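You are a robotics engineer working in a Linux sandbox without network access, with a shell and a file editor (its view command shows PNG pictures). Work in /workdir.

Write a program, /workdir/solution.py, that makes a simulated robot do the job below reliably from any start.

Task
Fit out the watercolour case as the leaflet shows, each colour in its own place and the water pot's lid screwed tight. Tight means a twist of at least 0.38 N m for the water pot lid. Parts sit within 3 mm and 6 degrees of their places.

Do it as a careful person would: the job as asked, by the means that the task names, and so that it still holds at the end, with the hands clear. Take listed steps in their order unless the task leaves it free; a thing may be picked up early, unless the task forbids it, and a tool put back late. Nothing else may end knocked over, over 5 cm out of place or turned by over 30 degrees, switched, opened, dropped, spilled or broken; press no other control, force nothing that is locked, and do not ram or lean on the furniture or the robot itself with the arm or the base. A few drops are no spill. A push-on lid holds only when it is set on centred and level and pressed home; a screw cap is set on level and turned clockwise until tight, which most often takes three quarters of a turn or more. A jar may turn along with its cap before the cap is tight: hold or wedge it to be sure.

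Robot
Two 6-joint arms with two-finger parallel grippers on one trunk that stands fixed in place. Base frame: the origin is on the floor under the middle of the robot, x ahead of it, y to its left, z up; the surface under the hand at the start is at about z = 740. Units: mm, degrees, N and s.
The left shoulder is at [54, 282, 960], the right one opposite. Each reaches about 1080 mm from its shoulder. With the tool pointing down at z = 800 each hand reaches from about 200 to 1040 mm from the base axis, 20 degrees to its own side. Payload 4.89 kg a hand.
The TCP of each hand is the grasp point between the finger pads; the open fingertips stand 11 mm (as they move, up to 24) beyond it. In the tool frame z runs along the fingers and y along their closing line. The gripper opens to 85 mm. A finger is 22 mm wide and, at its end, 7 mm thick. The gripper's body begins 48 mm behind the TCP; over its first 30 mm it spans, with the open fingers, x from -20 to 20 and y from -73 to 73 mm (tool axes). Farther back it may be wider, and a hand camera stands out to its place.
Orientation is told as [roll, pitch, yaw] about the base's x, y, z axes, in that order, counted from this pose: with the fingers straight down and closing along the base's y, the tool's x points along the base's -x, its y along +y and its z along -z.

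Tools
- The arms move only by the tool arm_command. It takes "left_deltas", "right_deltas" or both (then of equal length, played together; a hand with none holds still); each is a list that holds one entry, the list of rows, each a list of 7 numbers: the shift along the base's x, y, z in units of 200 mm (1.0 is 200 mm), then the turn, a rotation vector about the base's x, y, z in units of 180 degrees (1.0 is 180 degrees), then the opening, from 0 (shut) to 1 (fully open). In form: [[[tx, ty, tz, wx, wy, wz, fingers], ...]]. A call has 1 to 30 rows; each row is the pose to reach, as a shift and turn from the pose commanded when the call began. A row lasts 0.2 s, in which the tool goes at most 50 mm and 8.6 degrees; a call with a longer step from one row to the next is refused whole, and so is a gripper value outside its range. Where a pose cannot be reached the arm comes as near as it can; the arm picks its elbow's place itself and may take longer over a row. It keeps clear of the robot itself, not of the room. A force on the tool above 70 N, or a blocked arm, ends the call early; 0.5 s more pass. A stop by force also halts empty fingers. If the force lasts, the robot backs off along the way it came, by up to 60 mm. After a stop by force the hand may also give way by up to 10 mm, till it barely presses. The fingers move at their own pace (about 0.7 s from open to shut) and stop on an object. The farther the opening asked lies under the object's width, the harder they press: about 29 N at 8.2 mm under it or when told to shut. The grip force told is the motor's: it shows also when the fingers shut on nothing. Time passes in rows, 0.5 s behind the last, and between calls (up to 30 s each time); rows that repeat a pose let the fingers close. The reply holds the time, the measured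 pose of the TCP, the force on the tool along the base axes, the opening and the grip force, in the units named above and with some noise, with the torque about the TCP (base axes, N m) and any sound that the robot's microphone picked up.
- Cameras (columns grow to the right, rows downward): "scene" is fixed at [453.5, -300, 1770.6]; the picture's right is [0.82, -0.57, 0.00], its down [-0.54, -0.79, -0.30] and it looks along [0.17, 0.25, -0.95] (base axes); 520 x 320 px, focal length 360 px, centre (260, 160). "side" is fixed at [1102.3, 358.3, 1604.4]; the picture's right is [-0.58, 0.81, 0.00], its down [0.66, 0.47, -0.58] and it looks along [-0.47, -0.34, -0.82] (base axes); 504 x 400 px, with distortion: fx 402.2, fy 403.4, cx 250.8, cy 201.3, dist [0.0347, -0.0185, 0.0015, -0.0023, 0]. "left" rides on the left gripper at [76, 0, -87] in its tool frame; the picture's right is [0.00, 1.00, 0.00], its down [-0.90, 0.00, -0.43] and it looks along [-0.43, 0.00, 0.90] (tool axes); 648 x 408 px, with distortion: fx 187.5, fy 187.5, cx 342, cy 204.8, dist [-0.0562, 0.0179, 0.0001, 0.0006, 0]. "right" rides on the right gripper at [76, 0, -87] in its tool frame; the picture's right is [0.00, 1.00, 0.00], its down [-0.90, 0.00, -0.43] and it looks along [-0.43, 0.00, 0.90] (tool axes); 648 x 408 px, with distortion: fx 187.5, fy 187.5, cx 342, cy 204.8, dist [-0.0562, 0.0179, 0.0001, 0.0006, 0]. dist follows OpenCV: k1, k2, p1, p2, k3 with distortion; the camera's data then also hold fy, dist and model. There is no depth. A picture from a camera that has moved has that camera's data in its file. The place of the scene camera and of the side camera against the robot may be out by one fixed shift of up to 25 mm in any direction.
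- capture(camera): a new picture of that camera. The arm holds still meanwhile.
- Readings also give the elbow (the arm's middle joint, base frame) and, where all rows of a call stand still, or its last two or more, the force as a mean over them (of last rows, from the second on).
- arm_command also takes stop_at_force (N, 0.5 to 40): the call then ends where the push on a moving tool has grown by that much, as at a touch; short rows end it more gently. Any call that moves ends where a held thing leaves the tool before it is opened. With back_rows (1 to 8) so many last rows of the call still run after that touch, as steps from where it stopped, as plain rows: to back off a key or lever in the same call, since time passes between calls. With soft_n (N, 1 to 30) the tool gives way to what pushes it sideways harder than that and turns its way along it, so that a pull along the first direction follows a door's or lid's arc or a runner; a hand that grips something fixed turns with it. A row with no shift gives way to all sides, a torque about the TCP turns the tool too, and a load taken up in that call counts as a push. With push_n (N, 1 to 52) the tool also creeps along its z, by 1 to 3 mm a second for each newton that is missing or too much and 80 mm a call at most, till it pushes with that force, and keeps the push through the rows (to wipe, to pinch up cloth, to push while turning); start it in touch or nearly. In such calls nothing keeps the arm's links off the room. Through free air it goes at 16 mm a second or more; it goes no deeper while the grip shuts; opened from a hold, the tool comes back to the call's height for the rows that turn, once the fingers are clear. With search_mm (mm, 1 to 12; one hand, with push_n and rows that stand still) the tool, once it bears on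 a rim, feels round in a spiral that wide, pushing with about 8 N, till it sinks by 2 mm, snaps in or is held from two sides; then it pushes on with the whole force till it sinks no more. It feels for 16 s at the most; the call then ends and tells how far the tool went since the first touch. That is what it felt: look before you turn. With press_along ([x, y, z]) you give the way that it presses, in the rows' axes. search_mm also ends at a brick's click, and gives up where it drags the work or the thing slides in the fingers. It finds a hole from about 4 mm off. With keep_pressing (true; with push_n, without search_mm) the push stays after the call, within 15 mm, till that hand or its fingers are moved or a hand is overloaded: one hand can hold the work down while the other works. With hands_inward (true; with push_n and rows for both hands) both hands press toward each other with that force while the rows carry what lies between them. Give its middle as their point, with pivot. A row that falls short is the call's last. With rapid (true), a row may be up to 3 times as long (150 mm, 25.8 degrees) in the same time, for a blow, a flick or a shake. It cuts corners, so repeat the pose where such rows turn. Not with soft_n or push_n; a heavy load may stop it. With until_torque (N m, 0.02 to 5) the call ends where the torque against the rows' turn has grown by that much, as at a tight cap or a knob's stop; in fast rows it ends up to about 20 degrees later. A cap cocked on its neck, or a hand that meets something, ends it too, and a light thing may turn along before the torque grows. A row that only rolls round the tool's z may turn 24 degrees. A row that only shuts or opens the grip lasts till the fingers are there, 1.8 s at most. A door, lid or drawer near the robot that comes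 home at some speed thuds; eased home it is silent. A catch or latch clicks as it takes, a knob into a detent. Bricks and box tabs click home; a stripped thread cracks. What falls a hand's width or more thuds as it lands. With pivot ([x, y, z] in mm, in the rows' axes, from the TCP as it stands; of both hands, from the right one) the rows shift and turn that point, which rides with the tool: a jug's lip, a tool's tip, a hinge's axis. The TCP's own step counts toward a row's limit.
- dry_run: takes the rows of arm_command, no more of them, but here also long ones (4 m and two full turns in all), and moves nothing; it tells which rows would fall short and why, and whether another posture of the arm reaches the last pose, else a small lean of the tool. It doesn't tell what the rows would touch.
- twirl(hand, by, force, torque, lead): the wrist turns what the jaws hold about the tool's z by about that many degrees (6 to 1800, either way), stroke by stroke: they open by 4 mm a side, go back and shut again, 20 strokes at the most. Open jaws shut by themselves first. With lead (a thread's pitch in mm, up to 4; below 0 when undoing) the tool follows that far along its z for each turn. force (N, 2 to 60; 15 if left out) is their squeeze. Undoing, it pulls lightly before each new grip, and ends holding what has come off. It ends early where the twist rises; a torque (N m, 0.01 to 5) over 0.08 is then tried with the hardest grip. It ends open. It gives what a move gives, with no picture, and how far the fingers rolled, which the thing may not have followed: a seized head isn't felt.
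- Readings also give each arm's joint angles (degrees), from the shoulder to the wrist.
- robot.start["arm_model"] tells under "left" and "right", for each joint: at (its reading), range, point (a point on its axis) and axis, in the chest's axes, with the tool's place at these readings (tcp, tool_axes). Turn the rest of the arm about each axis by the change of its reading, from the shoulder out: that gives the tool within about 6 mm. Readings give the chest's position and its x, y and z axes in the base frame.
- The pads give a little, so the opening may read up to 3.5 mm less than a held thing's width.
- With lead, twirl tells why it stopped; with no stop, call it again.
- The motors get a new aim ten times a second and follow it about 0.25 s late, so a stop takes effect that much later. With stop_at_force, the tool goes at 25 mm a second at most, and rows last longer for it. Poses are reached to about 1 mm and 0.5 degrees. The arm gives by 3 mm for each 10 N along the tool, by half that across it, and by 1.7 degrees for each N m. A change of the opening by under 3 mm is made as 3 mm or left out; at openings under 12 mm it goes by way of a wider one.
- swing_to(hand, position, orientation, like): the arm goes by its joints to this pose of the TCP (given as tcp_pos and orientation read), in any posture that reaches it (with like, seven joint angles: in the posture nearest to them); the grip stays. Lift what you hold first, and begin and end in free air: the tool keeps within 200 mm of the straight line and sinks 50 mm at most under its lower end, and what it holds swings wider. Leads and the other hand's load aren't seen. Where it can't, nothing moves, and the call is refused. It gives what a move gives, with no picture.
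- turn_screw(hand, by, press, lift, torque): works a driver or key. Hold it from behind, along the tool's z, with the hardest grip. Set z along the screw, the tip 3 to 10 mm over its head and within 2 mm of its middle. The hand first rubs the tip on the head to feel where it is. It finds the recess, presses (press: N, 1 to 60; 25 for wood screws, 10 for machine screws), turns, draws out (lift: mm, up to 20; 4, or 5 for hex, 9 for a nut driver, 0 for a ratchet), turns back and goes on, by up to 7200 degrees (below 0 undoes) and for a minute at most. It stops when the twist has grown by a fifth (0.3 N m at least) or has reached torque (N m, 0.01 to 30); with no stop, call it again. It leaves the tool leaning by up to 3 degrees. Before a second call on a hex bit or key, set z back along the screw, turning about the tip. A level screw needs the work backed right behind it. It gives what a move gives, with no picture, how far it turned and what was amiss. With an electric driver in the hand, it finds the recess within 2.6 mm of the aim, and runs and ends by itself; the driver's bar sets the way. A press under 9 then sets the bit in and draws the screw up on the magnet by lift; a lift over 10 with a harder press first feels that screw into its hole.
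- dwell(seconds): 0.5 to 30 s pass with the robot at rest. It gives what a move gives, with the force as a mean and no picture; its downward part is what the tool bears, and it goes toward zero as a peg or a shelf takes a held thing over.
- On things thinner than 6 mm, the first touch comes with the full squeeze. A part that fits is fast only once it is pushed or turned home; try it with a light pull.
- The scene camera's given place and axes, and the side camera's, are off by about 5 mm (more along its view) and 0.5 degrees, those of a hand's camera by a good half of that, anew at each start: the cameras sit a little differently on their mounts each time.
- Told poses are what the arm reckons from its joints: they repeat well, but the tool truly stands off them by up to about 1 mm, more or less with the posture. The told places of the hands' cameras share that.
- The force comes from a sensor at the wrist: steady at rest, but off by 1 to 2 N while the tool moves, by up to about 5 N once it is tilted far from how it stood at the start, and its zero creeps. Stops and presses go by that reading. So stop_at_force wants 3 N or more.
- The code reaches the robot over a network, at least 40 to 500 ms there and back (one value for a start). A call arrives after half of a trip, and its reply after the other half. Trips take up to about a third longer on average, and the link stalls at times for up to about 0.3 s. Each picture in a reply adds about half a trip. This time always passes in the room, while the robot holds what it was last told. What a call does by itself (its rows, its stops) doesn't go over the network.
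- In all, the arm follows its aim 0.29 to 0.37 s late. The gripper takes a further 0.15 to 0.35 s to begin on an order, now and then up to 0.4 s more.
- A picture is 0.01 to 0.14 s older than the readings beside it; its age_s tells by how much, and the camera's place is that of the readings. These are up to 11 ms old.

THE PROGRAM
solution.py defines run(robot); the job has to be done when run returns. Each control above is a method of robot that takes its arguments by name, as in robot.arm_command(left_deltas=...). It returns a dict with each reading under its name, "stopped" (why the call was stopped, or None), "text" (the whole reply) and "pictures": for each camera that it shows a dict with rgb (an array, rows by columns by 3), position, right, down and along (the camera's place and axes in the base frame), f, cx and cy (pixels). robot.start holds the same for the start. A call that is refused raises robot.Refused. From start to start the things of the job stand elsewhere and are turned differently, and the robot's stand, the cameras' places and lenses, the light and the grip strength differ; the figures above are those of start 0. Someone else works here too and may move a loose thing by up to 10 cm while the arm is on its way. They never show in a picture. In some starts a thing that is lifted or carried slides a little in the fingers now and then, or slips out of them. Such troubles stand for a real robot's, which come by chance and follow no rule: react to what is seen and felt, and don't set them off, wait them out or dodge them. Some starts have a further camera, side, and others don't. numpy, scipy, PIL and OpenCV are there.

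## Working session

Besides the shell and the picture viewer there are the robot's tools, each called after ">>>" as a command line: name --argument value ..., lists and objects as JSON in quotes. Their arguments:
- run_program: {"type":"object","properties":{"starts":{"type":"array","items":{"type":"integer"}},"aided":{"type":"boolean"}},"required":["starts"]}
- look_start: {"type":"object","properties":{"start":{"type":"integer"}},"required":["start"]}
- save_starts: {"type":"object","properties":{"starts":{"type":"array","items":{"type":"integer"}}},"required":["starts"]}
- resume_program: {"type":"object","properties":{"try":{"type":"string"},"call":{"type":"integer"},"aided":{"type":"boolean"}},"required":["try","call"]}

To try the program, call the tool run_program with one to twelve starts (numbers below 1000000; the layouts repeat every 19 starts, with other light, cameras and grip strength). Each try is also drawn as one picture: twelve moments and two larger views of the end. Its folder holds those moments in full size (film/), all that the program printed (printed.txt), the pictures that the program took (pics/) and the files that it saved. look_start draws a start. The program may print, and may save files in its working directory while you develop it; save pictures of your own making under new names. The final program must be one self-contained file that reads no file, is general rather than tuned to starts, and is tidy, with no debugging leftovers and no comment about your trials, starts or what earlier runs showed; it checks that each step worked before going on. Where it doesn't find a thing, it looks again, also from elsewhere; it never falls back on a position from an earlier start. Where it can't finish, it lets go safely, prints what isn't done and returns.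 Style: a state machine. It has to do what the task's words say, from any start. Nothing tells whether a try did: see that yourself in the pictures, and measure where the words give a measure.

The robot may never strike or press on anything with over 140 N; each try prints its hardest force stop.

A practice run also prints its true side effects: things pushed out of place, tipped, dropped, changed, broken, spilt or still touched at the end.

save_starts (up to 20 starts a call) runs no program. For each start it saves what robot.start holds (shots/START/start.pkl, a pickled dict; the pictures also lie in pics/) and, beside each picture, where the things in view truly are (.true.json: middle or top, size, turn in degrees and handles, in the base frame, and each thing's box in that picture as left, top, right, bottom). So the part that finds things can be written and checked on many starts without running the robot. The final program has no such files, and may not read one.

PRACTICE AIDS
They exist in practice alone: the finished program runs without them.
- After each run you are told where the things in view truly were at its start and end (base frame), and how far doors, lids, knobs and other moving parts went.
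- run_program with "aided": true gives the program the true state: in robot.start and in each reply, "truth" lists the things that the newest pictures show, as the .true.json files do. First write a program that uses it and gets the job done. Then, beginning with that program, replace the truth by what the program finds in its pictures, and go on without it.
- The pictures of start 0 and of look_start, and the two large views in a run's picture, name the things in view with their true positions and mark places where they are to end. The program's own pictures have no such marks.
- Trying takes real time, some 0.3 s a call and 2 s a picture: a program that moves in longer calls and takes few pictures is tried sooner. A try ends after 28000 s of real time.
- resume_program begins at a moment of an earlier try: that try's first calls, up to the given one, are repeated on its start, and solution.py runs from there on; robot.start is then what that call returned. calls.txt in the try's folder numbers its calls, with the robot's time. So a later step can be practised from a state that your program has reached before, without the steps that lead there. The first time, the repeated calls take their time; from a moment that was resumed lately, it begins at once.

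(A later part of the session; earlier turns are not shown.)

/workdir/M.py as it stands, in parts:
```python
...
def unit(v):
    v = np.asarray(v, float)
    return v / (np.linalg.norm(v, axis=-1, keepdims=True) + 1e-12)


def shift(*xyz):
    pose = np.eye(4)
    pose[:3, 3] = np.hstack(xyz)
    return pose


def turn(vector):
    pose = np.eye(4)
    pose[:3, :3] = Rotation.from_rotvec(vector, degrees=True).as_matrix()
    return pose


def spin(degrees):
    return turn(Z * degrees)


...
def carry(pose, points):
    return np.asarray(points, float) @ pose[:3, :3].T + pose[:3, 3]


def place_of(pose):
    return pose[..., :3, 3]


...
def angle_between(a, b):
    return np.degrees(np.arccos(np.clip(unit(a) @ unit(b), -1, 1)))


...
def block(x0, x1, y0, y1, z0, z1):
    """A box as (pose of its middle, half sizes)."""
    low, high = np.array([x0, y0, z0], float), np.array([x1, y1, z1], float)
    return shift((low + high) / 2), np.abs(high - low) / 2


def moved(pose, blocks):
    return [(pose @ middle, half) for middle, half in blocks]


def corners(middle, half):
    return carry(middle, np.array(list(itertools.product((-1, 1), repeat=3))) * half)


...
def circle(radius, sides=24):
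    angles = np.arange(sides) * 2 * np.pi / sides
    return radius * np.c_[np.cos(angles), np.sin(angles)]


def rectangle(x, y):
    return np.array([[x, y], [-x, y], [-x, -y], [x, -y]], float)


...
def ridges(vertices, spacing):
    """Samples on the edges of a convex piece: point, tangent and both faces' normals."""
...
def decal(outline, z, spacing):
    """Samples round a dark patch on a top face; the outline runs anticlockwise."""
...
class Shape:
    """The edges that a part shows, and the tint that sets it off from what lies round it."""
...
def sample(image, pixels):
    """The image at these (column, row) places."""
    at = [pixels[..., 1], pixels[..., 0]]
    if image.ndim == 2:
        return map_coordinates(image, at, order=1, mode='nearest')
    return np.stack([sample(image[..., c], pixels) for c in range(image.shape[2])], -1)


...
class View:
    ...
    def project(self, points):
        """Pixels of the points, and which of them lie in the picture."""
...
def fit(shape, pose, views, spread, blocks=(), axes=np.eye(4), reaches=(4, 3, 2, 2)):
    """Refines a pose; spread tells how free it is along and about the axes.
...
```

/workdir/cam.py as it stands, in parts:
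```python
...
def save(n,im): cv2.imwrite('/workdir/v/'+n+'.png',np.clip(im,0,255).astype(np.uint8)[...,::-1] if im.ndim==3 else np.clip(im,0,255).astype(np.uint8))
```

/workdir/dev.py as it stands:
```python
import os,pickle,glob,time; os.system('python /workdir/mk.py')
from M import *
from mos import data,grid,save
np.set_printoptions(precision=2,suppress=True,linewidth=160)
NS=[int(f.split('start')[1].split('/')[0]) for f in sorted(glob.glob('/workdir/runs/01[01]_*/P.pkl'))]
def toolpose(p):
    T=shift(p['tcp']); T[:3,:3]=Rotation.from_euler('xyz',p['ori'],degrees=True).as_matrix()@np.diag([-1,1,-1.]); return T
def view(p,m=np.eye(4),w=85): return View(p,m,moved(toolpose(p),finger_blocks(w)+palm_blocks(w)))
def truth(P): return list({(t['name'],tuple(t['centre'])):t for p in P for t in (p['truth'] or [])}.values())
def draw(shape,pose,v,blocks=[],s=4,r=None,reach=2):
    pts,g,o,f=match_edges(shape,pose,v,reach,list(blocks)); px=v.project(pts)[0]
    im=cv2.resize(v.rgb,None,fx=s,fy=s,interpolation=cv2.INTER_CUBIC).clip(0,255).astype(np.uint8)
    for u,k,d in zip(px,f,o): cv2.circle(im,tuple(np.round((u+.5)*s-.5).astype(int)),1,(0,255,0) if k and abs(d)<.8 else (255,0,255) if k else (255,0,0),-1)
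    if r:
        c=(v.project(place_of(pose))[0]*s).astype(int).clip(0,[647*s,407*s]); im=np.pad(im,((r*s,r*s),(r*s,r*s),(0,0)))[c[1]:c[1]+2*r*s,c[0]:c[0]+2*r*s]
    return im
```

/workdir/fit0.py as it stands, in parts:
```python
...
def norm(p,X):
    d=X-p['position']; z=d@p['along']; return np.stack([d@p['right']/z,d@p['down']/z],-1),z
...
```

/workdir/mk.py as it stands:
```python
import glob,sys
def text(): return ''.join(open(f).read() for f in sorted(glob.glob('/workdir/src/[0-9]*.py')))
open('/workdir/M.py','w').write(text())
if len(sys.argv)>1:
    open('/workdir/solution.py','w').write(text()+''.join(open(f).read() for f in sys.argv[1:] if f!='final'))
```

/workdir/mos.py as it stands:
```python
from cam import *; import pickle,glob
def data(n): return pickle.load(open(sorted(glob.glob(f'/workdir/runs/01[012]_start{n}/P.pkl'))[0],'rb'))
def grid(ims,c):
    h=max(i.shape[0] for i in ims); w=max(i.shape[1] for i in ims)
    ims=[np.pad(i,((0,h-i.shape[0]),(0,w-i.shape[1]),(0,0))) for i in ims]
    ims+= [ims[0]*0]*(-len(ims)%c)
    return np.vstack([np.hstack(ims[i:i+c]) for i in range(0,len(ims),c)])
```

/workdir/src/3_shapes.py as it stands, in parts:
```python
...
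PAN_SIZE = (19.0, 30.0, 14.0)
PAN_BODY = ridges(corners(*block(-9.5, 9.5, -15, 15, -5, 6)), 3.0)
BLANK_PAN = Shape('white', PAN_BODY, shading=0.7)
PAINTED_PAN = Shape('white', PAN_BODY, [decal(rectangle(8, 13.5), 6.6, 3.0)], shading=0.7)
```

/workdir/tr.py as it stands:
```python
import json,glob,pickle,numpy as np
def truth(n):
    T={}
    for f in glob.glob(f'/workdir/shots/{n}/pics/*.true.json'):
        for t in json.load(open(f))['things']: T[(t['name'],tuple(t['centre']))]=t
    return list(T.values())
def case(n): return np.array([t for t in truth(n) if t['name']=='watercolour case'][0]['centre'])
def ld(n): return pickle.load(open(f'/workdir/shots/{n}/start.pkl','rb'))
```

View /workdir/v/a.png

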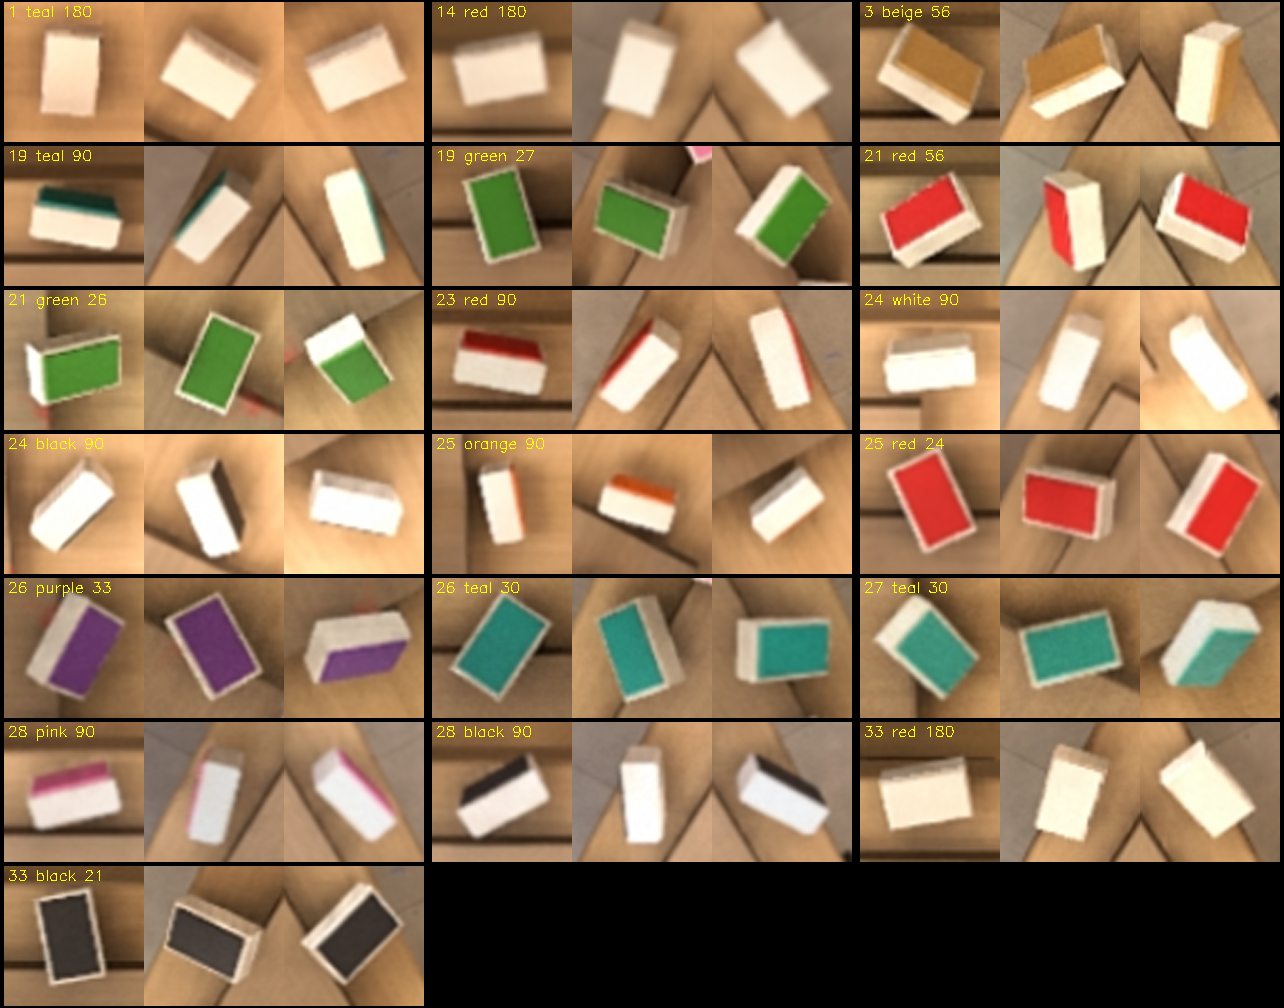

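```bash
cd /workdir && cat > s7.py <<'E'
from dev import *
cal=pickle.load(open('cal.pkl','rb'))
S=[]
for n in NS:
    P=data(n)['P']; case,m=cal[n,'left']; T={t['name']:t for t in truth(P)}
    for name in dict.fromkeys(p['tag'][6:] for p in P if p['tag'].startswith('close')):
        t=T[name]
        if t['tilt']<1 and 'white' not in name: S.append((shift(t['centre'])@spin(t['yaw']),[view(p,m) for p in P if p['tag']=='close '+name]))
print(len(S))
def mk(p):
    return Shape('white',ridges(corners(*block(-p[0],p[0],-p[1],p[1],p[2],p[3])),3),[decal(rectangle(p[4],p[5]),p[6],3)],shading=.7)
def ev(p):
    sh=mk(p); R=[fit(sh,q,W,[2,2,.01,.01,.01,4],reaches=(2.5,2)) for q,W in S]; return np.mean([r[1] for r in R])
p=np.array([9.5,15,-5,6,8,13.5,6.6]); b=ev(p); print(b)
for st in(.5,.5,.25,.25):
    for i in range(7):
        for s in(1,-1):
            q=p.copy(); q[i]+=s*st; e=ev(q)
            if e>b: b,p=e,q; break
    print(p,b)
sh=mk(p)
for q,W in S:
    r,s=fit(sh,q,W,[2,2,2,6,6,6],reaches=(2.5,2,2)); f,s2=fit(sh,q,W,[2,2,.5,.01,.01,6],reaches=(2.5,2,2)); print(place_of(r)-place_of(q),'%.1f %.2f %.2f'%(angle_between(r[:3,2],Z),s,s2))
save('a',grid([draw(sh,fit(sh,q,W,[2,2,.5,.01,.01,6])[0],w,r=24,s=5) for q,W in S[:6] for w in W],6))
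E
python s7.py
```

```text
3
0.6581997600828166
[10.  15.5 -4.5  6.   7.5 13.   6.1] 0.7346569158291979
[10.  15.5 -4.   6.   7.5 13.   5.6] 0.7578282732722924
[10.   15.25 -3.75  6.    7.75 13.25  5.6 ] 0.7819905694799788
[10.   15.5  -3.5   5.75  7.75 13.25  5.35] 0.7864571094290157
[0.14 0.22 0.08] 1.1 0.83 0.83
[-0.18  0.58  0.01] 2.3 0.86 0.85
[ 1.05 -0.26  0.13] 1.4 0.68 0.68
```

View /workdir/v/a.png

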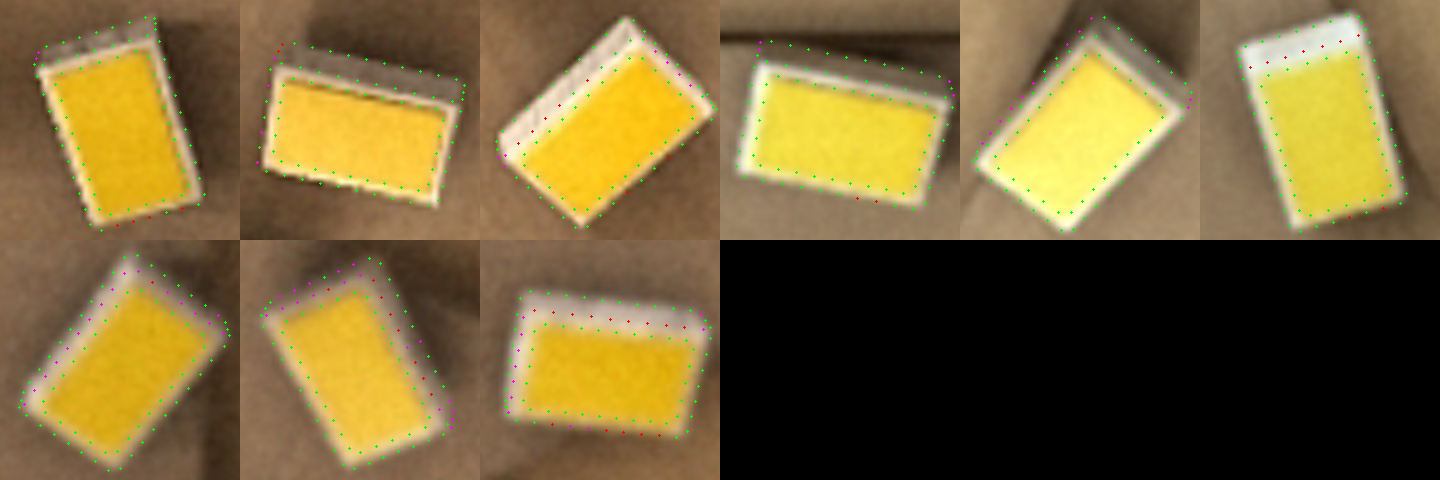

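```bash
cd /workdir && cat >> dev.py <<'E'

def wire(v,blocks,s=1,im=None,col=(0,255,0)):
    if im is None: im=cv2.resize(v.rgb,None,fx=s,fy=s,interpolation=cv2.INTER_CUBIC).clip(0,255).astype(np.uint8)
    for b in blocks:
        C=corners(*b)
        for i in range(8):
            for k in(1,2,4):
                if not i&k:
                    px,ok=v.project(C[i]+np.linspace(0,1,30)[:,None]*(C[i|k]-C[i]))
                    for u in px[ok]: cv2.circle(im,tuple(np.round((u+.5)*s-.5).astype(int)),0 if s<2 else 1,col,-1)
    return im
E
cat > s8.py <<'E'
from dev import *
cal=pickle.load(open('cal.pkl','rb')); ims=[]
B=[block(112,290,200,480,-9,95),block(-175,95,-425,425,-9,0)]+moved(shift(118.5,0,1)@turn(20*Y),[block(0,5,-262,158,-10,310)])
for n in(1,14,26):
    P=data(n)['P']; case,m=cal[n,'left']
    V=[view(p,m) for p in P if p['hand']=='left' and p['tag'] in('survey','cal','over')]
    for v in(V[0],V[9]): ims.append(wire(v,moved(case,B)))
save('a',grid(ims,2))
E
python s8.py
```

```text
(no output)
```

View /workdir/v/a.png

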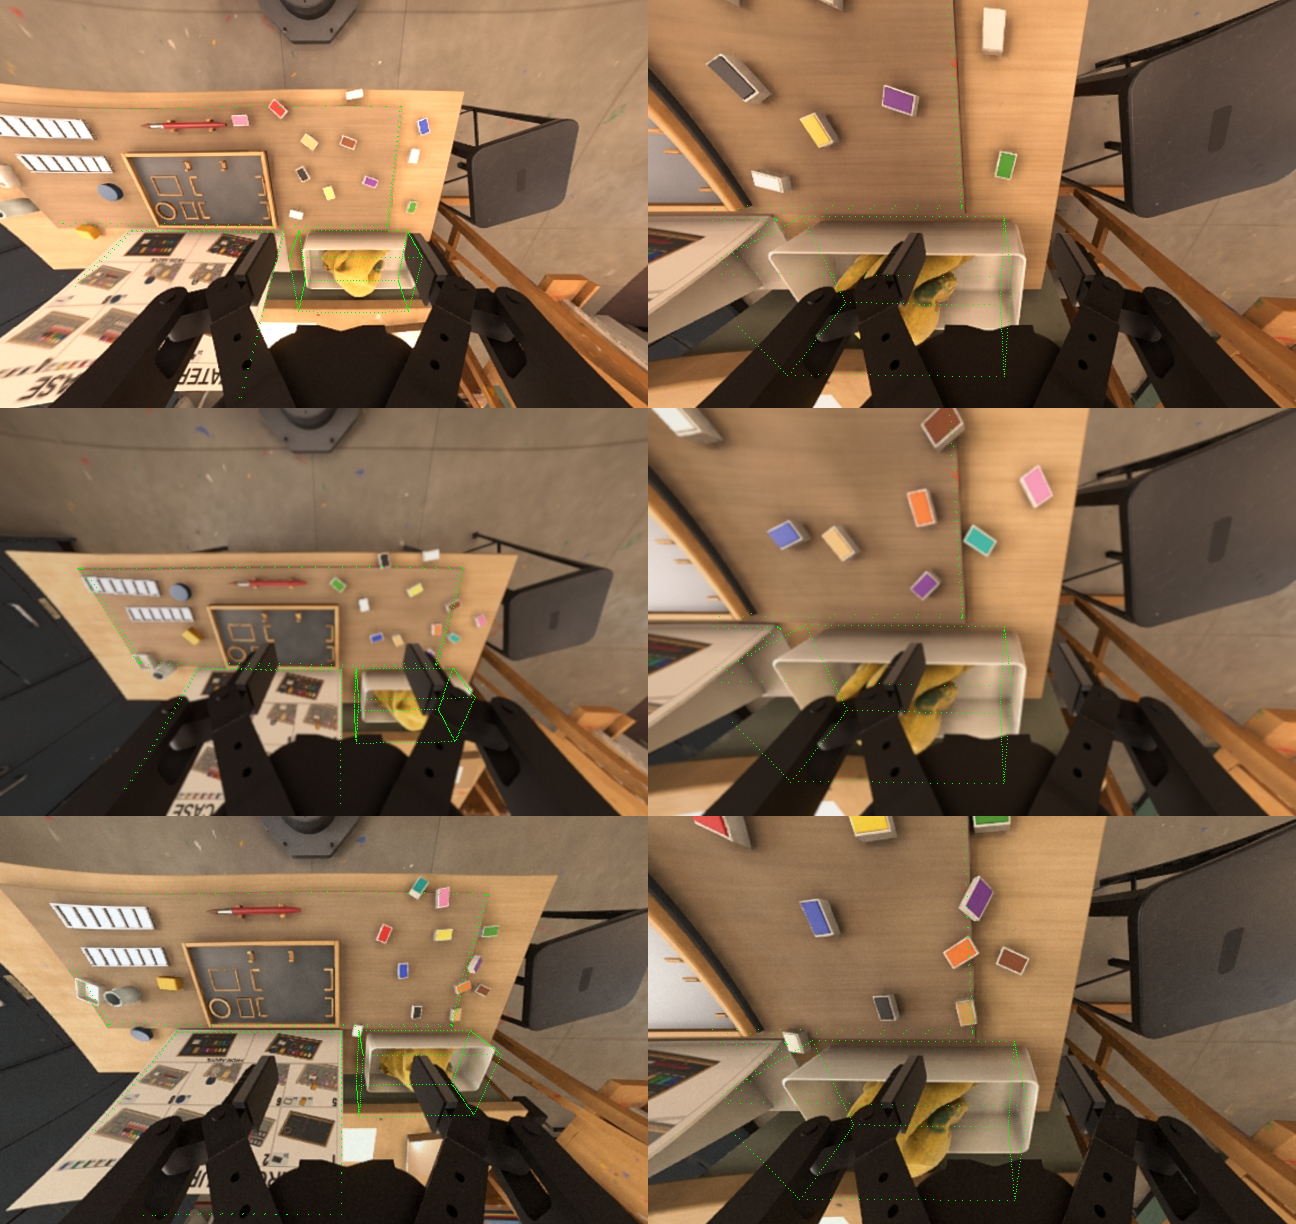

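```bash
cd /workdir && cat > s8.py <<'E'
from dev import *
from scipy.optimize import least_squares
cal=pickle.load(open('cal.pkl','rb'))
for n,prs in((1,[[(304,250),(122,256)],[(408,250),(377,258)]]),(26,[[(363,232),(135,264)],[(495,233),(388,266)]])):
    P=data(n)['P']; case,m=cal[n,'left']
    V=[view(p,m) for p in P if p['hand']=='left' and p['tag'] in('survey','cal','over')]
    for a,b in prs:
        r=least_squares(lambda p:np.r_[V[0].project(p)[0]-a,V[9].project(p)[0]-b],place_of(case)+[110,300,80]); print(r.x-place_of(case),r.cost)
from tr import *
for n in range(19):
    c=case(n); T=[t for t in truth(n) if 'paint' in t['name']]; C=np.array([t['centre'] for t in T])-c
    d=np.linalg.norm(C[:,None,:2]-C[:,:2],axis=2)+np.eye(12)*999
    print(n,'mind %.0f'%d.min(),[(T[i]['name'].split()[0],*C[i,:2].astype(int).tolist(),int(T[i]['yaw'])) for i in range(12) if C[i,0]>65 or (C[i,1]<195)])
E
python s8.py; grep -h "err" runs/005_start0/printed.txt | cut -c1-110 | sed -n 5,40p; python - <<'E'
import pickle,numpy as np
s=pickle.load(open('/workdir/shots/0/start.pkl','rb')); print(s['arm_model']['left']); print(s.keys())
E
```

```text
[123.31 224.46  60.08] 0.21096965139536308
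[259.41 535.86 -98.25] 3.115775445215189
[130.86 206.68  47.42] 1.2692810911684074
[120.16 496.01  60.15] 0.9610852647802234
0 mind 48 [('white', 72, 246, 53), ('orange', 24, 183, -166)]
1 mind 60 [('red', -170, 190, -44), ('pink', -151, 114, 3)]
2 mind 53 [('yellow', 3, 187, 119), ('blue', -136, 136, 159), ('beige', 80, 408, -90), ('black', 79, 195, 69)]
3 mind 48 [('orange', -1, 186, 18), ('red', -168, 147, 54), ('purple', 77, 257, 131), ('blue', 77, 209, 84), ('green', 77, 332, 171)]
4 mind 52 [('red', -195, 116, -19), ('blue', -147, 184, -102)]
5 mind 63 [('yellow', 88, 376, -88), ('teal', -184, 104, -112)]
6 mind 59 [('orange', 66, 446, -15), ('red', -183, 116, -67), ('blue', -123, 136, -149), ('green', 88, 321, -177)]
7 mind 46 [('white', 104, 196, -101)]
8 mind 50 [('yellow', -136, 118, -103), ('orange', 82, 187, 104), ('black', 75, 393, -13)]
9 mind 56 [('blue', -151, 140, -173)]
10 mind 50 [('purple', 80, 505, -87), ('black', -152, 157, -79)]
11 mind 46 [('yellow', -153, 170, 115), ('red', 84, 468, -169), ('teal', -147, 124, 45), ('brown', 70, 397, 124)]
12 mind 51 [('purple', -184, 94, 53), ('blue', 75, 441, 89), ('green', 78, 384, 94), ('brown', -14, 176, 91)]
13 mind 55 [('yellow', -164, 138, 168), ('red', 8, 184, 171), ('teal', -84, 193, 51), ('beige', 75, 181, -111), ('black', 80, 308, 126)]
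14 mind 55 [('green', -139, 152, 139)]
15 mind 40 [('red', 69, 384, 88), ('teal', -161, 162, -15)]
16 mind 60 [('white', 99, 190, 12), ('blue', -187, 179, -95), ('beige', -123, 172, -40), ('brown', -8, 186, -31)]
17 mind 52 [('orange', 77, 366, -87), ('purple', 71, 418, 98), ('green', 27, 189, -39)]
18 mind 50 [('purple', 80, 343, -76), ('brown', -167, 182, -10)]
right [ 700.5 -345.5  773.8] err [0.3 0.2 0.7] [-0.2 -0.1 -0.1] F [0.7, 0.9, 0.6] T [0.01, 0.04, 0.0] w 36.7 2
right [ 700.5 -345.5  850. ] err [ 0.1  0.2 -0.4] [0. 0. 0.] F [-0.1, 0.4, -1.2] T [-0.04, -0.03, 0.01] w 36.7
right [810.5  -4.9 850. ] err [ 0.3 -0.6  0.5] [ 0.   0.  -0.1] F [-0.1, 0.0, -0.7] T [0.01, -0.03, -0.01] w 3
right [810.5  -4.9 799.8] err [ 0.1 -0.4  0.1] [0. 0. 0.] F [0.1, 0.5, -0.8] T [-0.05, 0.01, 0.01] w 36.7 25.9
right [810.5  -4.9 782.8] err [0.1 0.3 0.3] [0. 0. 0.] F [0.1, 0.0, -0.7] T [0.01, 0.03, 0.01] w 36.7 25.9 Non
right [810.5  -4.9 782.8] err [0.1 0.3 0.2] [0. 0. 0.] F [0.4, 0.2, 0.1] T [-0.02, 0.07, 0.01] w 44.3 0.0 None
right [810.5  -4.9 850. ] err [-0.3  0.4  0.4] [-0.  -0.1  0. ] F [-0.3, 0.1, -0.2] T [-0.01, -0.04, 0.0] w 44
right [ 630.5 -345.5  850. ] err [0.  0.  0.5] [ 0.2 -0.1 -0. ] F [0.4, 0.6, 0.0] T [-0.08, 0.06, 0.0] w 49.3 
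right [ 630.5 -345.5  788.8] err [0.5 0.1 0.2] [0. 0. 0.] F [0.1, 0.6, 0.1] T [-0.08, 0.01, 0.0] w 49.3 0.0 No
right [ 630.5 -345.5  773.8] err [0.3 0.2 0.3] [0. 0. 0.] F [0.4, 0.0, 0.2] T [0.01, 0.05, 0.0] w 49.3 0.1 Non
right [ 630.5 -345.5  773.8] err [0.3 0.2 0.3] [ 0.   0.  -0.1] F [0.0, 0.2, 0.0] T [0.01, 0.03, 0.03] w 36.7 
right [ 630.5 -345.5  850. ] err [ 0.5 -0.2  0.4] [ 0.   0.  -0.1] F [0.4, 0.3, -0.9] T [-0.04, 0.04, -0.02] w
right [749.5  -4.9 850. ] err [-0.2  0.5 -0.7] [0. 0. 0.] F [-0.1, 0.2, -0.6] T [-0.03, -0.01, -0.01] w 36.7 2
right [749.5  -4.9 799.8] err [0.  0.6 0.4] [0. 0. 0.] F [-0.1, 0.4, -0.3] T [-0.05, -0.02, -0.01] w 36.7 25.6
right [749.5  -4.9 782.8] err [-0.1  0.5  0.8] [0. 0. 0.] F [0.1, 0.4, -0.4] T [-0.04, 0.05, 0.03] w 36.7 25.7
right [749.5  -4.9 782.8] err [ 0.   0.6 -0.1] [0. 0. 0.] F [0.3, 0.4, 0.2] T [-0.05, 0.04, 0.01] w 44.3 0.0 N
right [749.5  -4.9 850. ] err [ 0.2  0.4 -0.2] [ 0.1 -0.   0. ] F [0.3, 0.6, -0.5] T [-0.07, 0.05, 0.0] w 44.3
right [ 700 -300  900] err [-0.1 -0.2  0.4] [ 0.  -0.1  0. ] F [0.1, 0.9, -0.5] T [-0.12, 0.02, 0.0] w 44.3 0.
left [666 286 850] err [ 0.  -0.4 -0.3] [ 0.1 -0.2  0. ] F [0.0, 0.0, 0.1] T [0.0, -0.01, 0.0] w 42.5 0.2 None
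left [666. 286. 794.] err [ 0.  -0.1  0.2] [ 0.1 -0.2  0.1] F [-0.1, -0.5, 0.8] T [0.07, -0.02, 0.0] w 42.5 0.
left [666. 286. 779.] err [ 0.   0.  -0.1] [ 0.1 -0.2  0.1] F [0.3, -0.6, 0.8] T [0.08, 0.04, 0.01] w 42.5 0.0
left [666. 286. 779.] err [-0.1 -0.1 -0.2] [ 0.1 -0.2  0.1] F [0.1, -0.5, 0.9] T [0.06, 0.02, 0.0] w 29.9 25.1
left [666 286 850] err [-0.3 -0.2 -0.3] [ 0.1 -0.2  0.1] F [-0.3, -0.5, -0.3] T [0.07, -0.07, -0.01] w 29.9 25
left [810.5  34.1 850. ] err [-0.5 -0.2 -0.1] [ 0.1 -0.2 -0. ] F [-0.2, -0.2, 0.0] T [0.01, -0.02, 0.0] w 29.9
left [810.5  34.1 804. ] err [ 0.2 -0.5 -0. ] [-0.  -0.2  0. ] F [0.1, -0.2, 0.7] T [0.02, 0.01, 0.01] w 29.9 
left [810.5  34.1 787. ] err [-0.4  0.3  2.5] [-0.  -0.2  0. ] F [-0.2, -0.3, 3.7] T [0.09, 0.1, 0.01] w 29.9 
left [810.5  34.1 787. ] err [-0.3  0.4  0.5] [-0.  -0.1  0. ] F [0.2, -0.1, 0.5] T [0.0, 0.02, 0.0] w 37.1 0.
left [810.5  34.1 850. ] err [ 0.4 -0.1  0.2] [-0.  -0.2  0. ] F [0.3, 0.2, -0.1] T [-0.04, 0.03, 0.0] w 37.1 
left [675 196 850] err [-0.7  0.5  0. ] [-0.2 -0.2 -0.2] F [-0.1, -0.2, 0.1] T [0.04, -0.03, 0.01] w 42.1 0.0 
left [675. 196. 794.] err [-0.1  0.   0.1] [ 0.   0.  -0.2] F [0.5, -0.1, 0.7] T [0.01, 0.06, 0.0] w 42.1 0.0 
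left [675. 196. 779.] err [-0.2  0.4  0.4] [ 0.   0.  -0.1] F [0.2, -0.1, 0.5] T [-0.01, 0.02, 0.01] w 42.1 0.
left [675. 196. 779.] err [-0.2  0.4  0.4] [ 0.   0.  -0.1] F [0.3, -0.2, 0.5] T [0.02, 0.04, 0.01] w 29.9 26.
left [675 196 850] err [0.1 0.  0.3] [ 0.   0.  -0.1] F [0.1, 0.1, -0.2] T [-0.02, 0.01, -0.02] w 29.9 25.2 No
left [810.5 -17.9 850. ] err [-0.3  0.  -0.6] [-0.  -0.2 -0.2] F [0.0, -0.1, -0.2] T [0.01, 0.0, 0.0] w 29.9 2
left [810.5 -17.9 804. ] err [-0.3  0.  -0.3] [-0.  -0.3 -0.2] F [0.0, -0.6, 0.1] T [0.08, -0.02, 0.01] w 29.9
left [810.5 -17.9 787. ] err [-0.3  0.5  2.9] [-0.  -0.3 -0.2] F [0.4, 0.1, 1.5] T [0.03, 0.07, 0.01] w 29.9 2
{'at': [2.59, 22.85, 0.0, 82.72, 105.51, 89.98, 2.67], 'range': [[-170.0, 170.0], [-95.0, 112.0], [0.0, 0.0], [2.0, 164.0], [-66.0, 273.0], [-170.0, 170.0], [-175.0, 175.0]], 'point': [[60.0, 420.0, 0.0], [53.8, 282.1, 0.0], [53.8, 282.1, 0.0], [224.5, 405.6, 391.7], [601.8, 388.5, 286.5], [596.0, 261.6, 286.5], [695.8, 257.1, 186.4]], 'axis': [[0.0, 0.0, -1.0], [0.0452, 0.999, 0.0], [0.0, 0.0, 0.0], [0.0452, 0.999, 0.0], [-0.0452, -0.999, 0.0], [0.999, -0.0452, -0.0011], [0.0011, 0.0003, 1.0]], 'slides': [False, False, False, False, False, False, False], 'tcp': [695.7, 257.0, 44.3], 'tool_axes': [[-1.0, -0.0013, 0.0011], [-0.0013, 1.0, -0.0003], [-0.0011, -0.0003, -1.0]]}
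dict_keys(['stopped', 'text', 't', 'left_tcp_pos', 'left_orientation', 'left_force', 'left_wrist_torque', 'left_width', 'left_grasp_force', 'left_joint angles', 'left_elbow', 'right_tcp_pos', 'right_orientation', 'right_force', 'right_wrist_torque', 'right_width', 'right_grasp_force', 'right_joint angles', 'right_elbow', 'chest position', 'chest axes', 'pictures', 'arm_model'])
```

```bash
cd /workdir
for r in 006 007; do echo == $r; sed -n '/^def run/,$p' runs/${r}_start0/solution.py; cut -c1-170 runs/${r}_start0/printed.txt | tail -22; done; sed -n '/^def run/,$p' runs/005_start0/solution.py | tail -32; cut -c1-170 runs/005_start0/printed.txt | tail -24
```

```text
== 006
def run(robot):
    a=A(robot); h='right'; a.w[h]=0.
    def turn(d,**kw):
        L=a.move(h,a.cmd[h][0],Rot.from_euler('z',d,degrees=True)*a.cmd[h][1],**kw)
        if 'push_n' in kw: a.cmd[h]=(np.array([*a.cmd[h][0][:2],L[h+'_tcp_pos'][2]]),a.cmd[h][1])
    def regrip(d):
        a.move(h,a.cmd[h][0],w=50,hold=1); turn(d); a.move(h,a.cmd[h][0],w=0,hold=1)
    for push in (10,20,30,40):
        print('push',push)
        regrip(150)
        for k in range(5): turn(-30,push_n=push)
    a.cap(h)
right [ 811.2 -173.9  805.7] err [ 0.2 -0.1 -0.2] [ 0.2 -0.2  0.1] F [-3.9, 1.9, 20.1] T [-0.15, 0.21, 0.03] w 40.7 28.8 None 194.6
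right [ 811.2 -173.9  805.5] err [ 0.5  0.1 -0.3] [ 0.3 -0.2  0. ] F [-3.3, 1.6, 20.5] T [-0.17, 0.17, 0.04] w 40.7 28.7 None 196.1
right [ 811.2 -173.9  805.2] err [ 0.8  0.3 -0.1] [ 0.2 -0.4  0.2] F [-3.6, 1.4, 19.9] T [-0.13, 0.22, 0.04] w 40.7 28.9 None 197.7
right [ 811.2 -173.9  805.1] err [ 0.9  0.4 -0.3] [ 0.1 -0.6  0.2] F [-1.7, 1.2, 19.8] T [-0.25, 0.17, 0.02] w 40.7 28.7 None 199.2
push 30
right [ 811.2 -173.9  804.8] err [ 0.8  0.3 -0.6] [ 0.1 -0.6  0.1] F [0.3, 0.6, 0.0] T [-0.08, 0.03, 0.01] w 50.4 0.1 None 201.1
right [ 811.2 -173.9  804.8] err [  0.   -0.7 -10.9] [ 0.   0.4 -0.1] F [0.6, 0.6, -0.4] T [-0.07, 0.08, -0.01] w 50.8 0.1 None 205.6
right [ 811.2 -173.9  804.8] err [  0.   -0.7 -10.7] [ 0.   0.4 -0.2] F [0.7, 0.6, 0.0] T [-0.07, 0.11, -0.01] w 40.3 28.9 None 207.4
right [ 811.2 -173.9  804.8] err [  0.2  -0.1 -11.5] [ 0.4 -0.3  0.2] F [-6.5, 0.2, 27.9] T [-0.03, 0.19, 0.04] w 40.3 28.7 None 208.9
right [ 811.2 -173.9  793.3] err [ 0.5  0.2 -0.3] [ 0.4 -0.3  0.3] F [-7.5, 0.4, 30.1] T [-0.09, 0.08, 0.04] w 40.3 28.9 None 210.4
right [ 811.2 -173.9  793. ] err [0.9 0.3 0. ] [ 0.3 -0.5  0.1] F [-7.2, 0.8, 29.9] T [-0.22, 0.12, 0.04] w 40.3 29.2 None 211.9
right [ 811.2 -173.9  793. ] err [ 1.   0.4 -0.3] [ 0.1 -0.8 -0.1] F [-3.0, 1.9, 29.5] T [-0.28, 0.13, 0.04] w 40.3 28.7 None 213.5
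right [ 811.2 -173.9  792.7] err [ 1.2  0.4 -0.2] [-0.1 -0.8  0.2] F [-2.0, 1.9, 29.3] T [-0.24, 0.23, 0.03] w 40.3 28.7 None 215.0
push 40
right [ 811.2 -173.9  792.5] err [1.2 0.3 0.5] [-0.2 -0.6  0.2] F [0.3, 0.6, -0.2] T [-0.07, 0.04, -0.01] w 50.4 0.1 None 217.3
right [ 811.2 -173.9  792.5] err [  1.5   2.3 -13.8] [-0.  -1.1 -8.9] F [1.1, 14.4, 4.0] T [-0.26, -1.08, -7.61] w 50.8 0.9 None 221.9
right [ 811.2 -173.9  792.5] err [  6.7  -3.2 -11.5] [-0.3 -1.7 -7.1] F [17.4, -0.9, 3.9] T [-0.38, -1.15, -3.75] w 33.1 28.4 None 224.2
right [ 811.2 -173.9  792.5] err [ -1.3  -2.  -11.7] [0.2 0.2 2.2] F [-17.4, -7.6, 43.9] T [-0.21, 0.48, 1.09] w 25.2 28.8 None 226.4
right [ 811.2 -173.9  780.8] err [ 1.  -5.  -0.8] [ 0.2 -0.1  4.3] F [-7.4, -13.5, 35.9] T [0.02, 0.35, 2.32] w 36.4 28.6 None 227.9
right [ 811.2 -173.9  780. ] err [ 8.6 -7.  -0.7] [-0.4 -1.5  4.1] F [12.7, -17.8, 34.1] T [0.05, -0.18, 2.09] w 42.1 28.9 None 229.5
right [ 811.2 -173.9  779.3] err [ 6.4 -7.   0.7] [-1.8 -2.8  4.6] F [1.3, -17.7, 45.1] T [-1.09, -0.5, 2.37] w 42.8 28.1 None 231.0
right [ 811.2 -173.9  780. ] err [ 10.1 -14.1   4.9] [-1.5 -3.8 17.2] F [-4.3, 1.1, 8.4] T [0.02, 0.12, 0.04] w 0.0 22.1 stopped in row 4 (right hand): the force on the t
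== 007
def run(robot):
    a=A(robot); h='right'; pot=np.array([811.3,-174.6]); a.w['left']=46/85
    a.move(h,a.cmd[h][0]+[0,0,3],w=0); a.move(h,a.cmd[h][0],w=54,hold=1)
    L=a.move(h,a.cmd[h][0]+[0,0,50],hold=2); a.cmd[h]=(np.array(L[h+'_tcp_pos']),rot(L[h+'_orientation']))
    psi=-25; el=50
    a.move(h,[*pot,870],[0,0,20]); a.move(h,[*pot,870],[0,0,psi+180+10]); a.cap(h)
    R=rot([0,el-90,psi]); d=R.apply([0,0,-1]); n=R.apply([1,0,0]); e=rot([0,0,psi]).apply([1,0,0])
    U=np.array([*pot,778])-4*e; T=U-11*n-tip(36)*d
    a.move('left',[650,100,950],R); a.move('left',T-100*d+[0,0,30],R); a.cap('left'); a.move('left',T-40*d,R); a.cap('left')
    a.move('left',T,R,step=4,stop_at_force=5); a.cap('left')
    a.move('left',T,R,w=0,hold=2); a.cap('left'); a.cap('side'); a.cap('scene')
    z=797+tip(41)
    a.move(h,[*pot,z],step=5,stop_at_force=5); a.cap(h)
    for k in range(8):
        a.move(h,[*pot,z],w=0,hold=1)
        y0=psi+190; done=False
        for j in range(1,5):
            L=a.move(h,[*pot,z],[0,0,y0-5*j],hold=1); print('   L',L['left_force'],L['left_wrist_torque'],L['left_width'],L['left_grasp_force'])
            if abs(L['right_wrist_torque'][2])>.6: done=True; break
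        if done: break
        a.move(h,[*pot,z],w=50,hold=1); a.move(h,[*pot,z],[0,0,y0])
    a.cap(h); a.cap('left'); a.cap('side')
    a.move(h,[*pot,z],w=54,hold=1); a.move(h,[*pot,z+80]); a.move('left',T,R,w=46,hold=1); a.move('left',T-60*d); a.cap('left'); a.cap(h)
   L [-1.3, -1.1, -1.3] [-0.07, -0.03, -0.07] 31.7 26.5
right [ 811.3 -174.6  819.3] err [0.5 0.1 0.7] [0.2 0.1 0.3] F [1.2, 1.7, -0.3] T [-0.06, 0.01, 0.04] w 40.7 28.9 None 257.0
   L [-1.5, -1.4, -1.6] [0.01, -0.11, -0.06] 31.7 26.0
right [ 811.3 -174.6  819.3] err [0.5 0.2 0.7] [0.2 0.1 0.1] F [3.4, 1.7, -0.3] T [-0.1, 0.03, 0.03] w 40.7 28.7 None 258.1
   L [-4.5, -0.3, -1.8] [0.05, -0.09, -0.03] 31.7 25.7
right [ 811.3 -174.6  819.3] err [ 0.  -0.7  0.7] [0.3 0.2 0.1] F [0.7, 0.4, -0.4] T [-0.06, 0.08, 0.01] w 50.0 0.0 None 259.4
right [ 811.3 -174.6  819.3] err [ 0.1 -0.8  0.5] [ 0.1  0.2 -0.1] F [1.0, 0.6, 0.8] T [-0.05, 0.15, -0.02] w 50.0 0.1 None 260.8
right [ 811.3 -174.6  819.3] err [ 0.3 -0.1  0.7] [0.1 0.2 0.3] F [1.5, 1.6, -0.5] T [-0.08, -0.02, 0.0] w 40.7 28.7 None 263.1
right [ 811.3 -174.6  819.3] err [0.2 0.1 0.6] [0.1 0.1 0.3] F [0.8, 1.0, -0.1] T [-0.06, 0.07, 0.04] w 40.7 28.4 None 264.3
   L [-2.1, -0.7, -0.9] [0.01, -0.12, 0.0] 31.7 26.4
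right [ 811.3 -174.6  819.3] err [ 0.  -0.1  0.7] [0.2 0.  0.2] F [2.4, 2.8, -0.2] T [-0.07, 0.07, 0.05] w 40.7 28.2 None 265.4
   L [-2.8, -1.6, -1.2] [0.09, -0.2, 0.01] 31.7 26.1
right [ 811.3 -174.6  819.3] err [0.3 0.2 0.6] [0.1 0.2 0. ] F [1.1, 2.1, -0.3] T [-0.11, 0.0, 0.05] w 40.7 29.0 None 266.5
   L [-1.8, -1.3, -1.2] [0.03, -0.08, -0.02] 31.7 26.2
right [ 811.3 -174.6  819.3] err [0.1 0.  0.6] [0.2 0.1 0.5] F [1.4, 3.4, 0.1] T [-0.09, 0.05, 0.03] w 40.7 28.7 None 267.7
   L [-0.9, -3.4, -1.5] [0.09, -0.15, -0.01] 31.7 26.4
right [ 811.3 -174.6  819.3] err [ 0.2 -0.1  0.6] [ 0.3  0.2 -0. ] F [0.7, 0.7, -0.2] T [-0.09, 0.09, 0.0] w 50.0 0.1 None 269.2
right [ 811.3 -174.6  819.3] err [0.3 0.  0.3] [0.1 0.2 0.2] F [0.9, 1.0, 0.6] T [-0.08, 0.12, -0.03] w 50.0 0.0 None 270.5
right [ 811.3 -174.6  819.3] err [ 0.3 -0.1  0.4] [0.1 0.3 0.1] F [0.9, 0.8, -0.2] T [-0.1, 0.11, -0.01] w 54.0 0.0 None 272.4
right [ 811.3 -174.6  899.3] err [ 0.5 -0.3  0.2] [0.1 0.2 0.1] F [0.2, 0.6, -0.4] T [-0.06, 0.04, -0.01] w 54.0 0.0 None 273.6
left [ 786.7 -163.1  788.5] err [0.7 0.5 0.1] [ 0.1 -0.   0.1] F [0.6, -0.5, -1.5] T [-0.01, -0.09, 0.04] w 46.4 0.1 None 275.1
left [ 751.7 -146.8  834.4] err [ 0.3  1.5 -0.6] [ 0.  -0.1  0.1] F [0.0, -0.8, -1.3] T [0.03, -0.13, 0.11] w 46.4 0.0 None 276.2
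    a=A(robot); C=np.array([765.5,-60.4])
    a.move('left',[650,400,1050],[0,0,0])
    def pp(h,tag,p,yaw,w,z0,gz,q,yaw2,z1,op=12,sq=10,release=True):
        print('##',tag)
        a.move(h,[*p,850],[0,0,yaw],w=w+op)
        a.move(h,[*p,z0+gz+tip(w)+15]);a.move(h,[*p,z0+gz+tip(w)],step=5)
        a.move(h,a.cmd[h][0],w=max(0,w-sq),hold=2); a.cap(h,tag)
        a.move(h,[*p,850]); a.cap(h,tag)
        a.move(h,[*q,850],[0,0,yaw2])
        z=z1+gz+tip(w)
        a.move(h,[*q,z+14],step=20); a.cap(h,tag)
        L=a.move(h,[*q,z-3],step=1,stop_at_force=5)
        print('SEAT',tag,L[h+'_tcp_pos'][2]-z)
        if release:
            a.move(h,a.cmd[h][0],w=w+7,hold=2)
            a.move(h,[*q,850]); a.cap(h,tag)
    pp('right','rail',(700.5,-345.5),90,37,749,2,C+[45,55.5],90,757+4)
    pp('right','rail',(630.5,-345.5),90,37,749,2,C+[-16,55.5],90,757+4)
    a.move('right',[700,-300,900],[0,0,0])
    pp('left','pan',(666,286),30,30,749,6.5,C+[45,55.5+39],-90+180,760)
    pp('left','pan',(675,196),73,30,749,6.5,C+[45,55.5-13],90,760)
    a.move('left',[650,400,1000],[0,0,0])
    pp('right','sponge',(830.7,-260.2),0.5,26,749,7,C+[46,-56.3],0,757,sq=4)
    pp('right','dish',(834.5,-445.6),106.6,40,749,6,C+[-17,-88.2],90,757)
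    pp('right','pot',(810.5,-367.5),0,38.6,749,14,C+[46,-114.2],0,757)
    pp('right','lid',(773.6,-286.3),90,40.5,749,3,C+[46,-114.2],90,788,release=False)
    h='right'
    for k in range(6):
        L=a.move(h,a.cmd[h][0],Rot.from_euler('z',-30,degrees=True)*a.cmd[h][1],push_n=10)
        a.cmd[h]=(np.array([*a.cmd[h][0][:2],L[h+'_tcp_pos'][2]]),a.cmd[h][1])
    a.cap(h,'lid')
    L=robot.twirl(hand=h,by=400,force=30,torque=0.5,lead=2); print(L['text'])
right [ 811.3 -173.9  817.9] err [ 0.1 -0.1 -0.3] [-0.   0.1 -0.2] F [-1.1, -0.1, 11.2] T [-0.1, 0.22, 0.04] w 40.7 27.3 None 165.9
t: 196.7
left_tcp_pos: [650.9, 399.0, 999.9]
left_orientation: [0.4, 0.2, 0.1]
left_force: [-0.4, -0.2, -0.9]
left_mean force: [-0.37, -0.3, -0.7]
left_wrist_torque: [0.02, -0.06, -0.01]
left_width: 37.1
left_grasp_force: 0.0
left_joint angles: [-10.9, 14.5, 0.0, 94.8, 109.2, 90.4, -10.8]
left_elbow: [165.9, 433.1, 1371.2]
right_tcp_pos: [813.0, -174.8, 816.7]
right_orientation: [-0.7, 0.0, -130.2]
right_force: [0.3, 1.0, -0.5]
right_mean force: [0.01, 1.05, -0.34]
right_wrist_torque: [-0.14, 0.05, 0.0]
right_width: 60.5
right_grasp_force: 0.0
right_joint angles: [8.1, 50.7, 0.0, 65.0, 115.2, 89.5, 138.3]
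right_elbow: [385.0, -365.9, 1228.9]
chest position: [-0.1, 0.1, 960.1]
chest axes: [[1.0, 0.0, 0.0], [0.0, 1.0, 0.0], [0.0, 0.0, 1.0]]
fingers rolled: 400.0
strokes: 3
```

```bash
cd /workdir && python - <<'E'
s=open('src/3_shapes.py').read()
s=s.replace("block(-9.5, 9.5, -15, 15, -5, 6)","block(-9.7, 9.7, -15.2, 15.2, -4.5, 6)").replace("rectangle(8, 13.5), 6.6","rectangle(7.8, 13.3), 6.2")
open('src/3_shapes.py','w').write(s)
E
cat > s9.py <<'E'
from dev import *
cal=pickle.load(open('cal.pkl','rb')); ims=[]; out=[]
for n in NS:
    P=data(n)['P']; case,m=cal[n,'left']; T={t['name']:t for t in truth(P)}
    for i,p in enumerate(P):
        if not p['tag'].startswith('macro'): continue
        t=T[p['tag'][6:]]; v=view(p,m); pre=view(P[i-1],m)
        q=shift(t['centre'])@spin(t['yaw'])
        q,sh=fit(BLANK_PAN,q,[v,pre],[2,2,.5,.01,.01,4],reaches=(5,3,2))
        e=unit((q[:3,:3].T@(v.eye-place_of(q)))*[1,1,0]); k=np.abs(e).argmax(); o=np.eye(3)[k]*np.sign(e[k]); a=np.cross(Z,o); h=np.array(PAN_SIZE)/2
        st=np.arange(-5,5.01,.2); al=np.linspace(-.7,.7,25)*h[1-k]
        pts=o*h[k]+Z*6+al[:,None,None]*a-st[None,:,None]*o
        prof=sample(v.rgb,v.project(carry(q,pts))[0]).mean(0)
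        out.append((n,t['name'],t['tilt'],prof))
        u=v.project(place_of(q))[0]; im=cv2.resize(cv2.getRectSubPix(v.rgb,(130,100),tuple(u)),None,fx=1.6,fy=1.6,interpolation=cv2.INTER_CUBIC).clip(0,255).astype(np.uint8)
        g=np.full((160,208,3),255,np.uint8)
        for c,col in enumerate(((255,0,0),(0,160,0),(0,0,255))): cv2.polylines(g,[np.c_[np.arange(len(st))*4,158-(prof[:,c]-100)].astype(np.int32)],False,col)
        cv2.line(g,(100,0),(100,160),(150,150,150)); cv2.putText(im,'%d %d %.2f'%(n,t['tilt'],sh),(3,14),0,.5,(255,255,0),1); ims.append(np.vstack([im,g]))
pickle.dump(out,open('prof.pkl','wb')); save('a',grid(ims,6))
E
python s9.py
```

```text
(no output)
```

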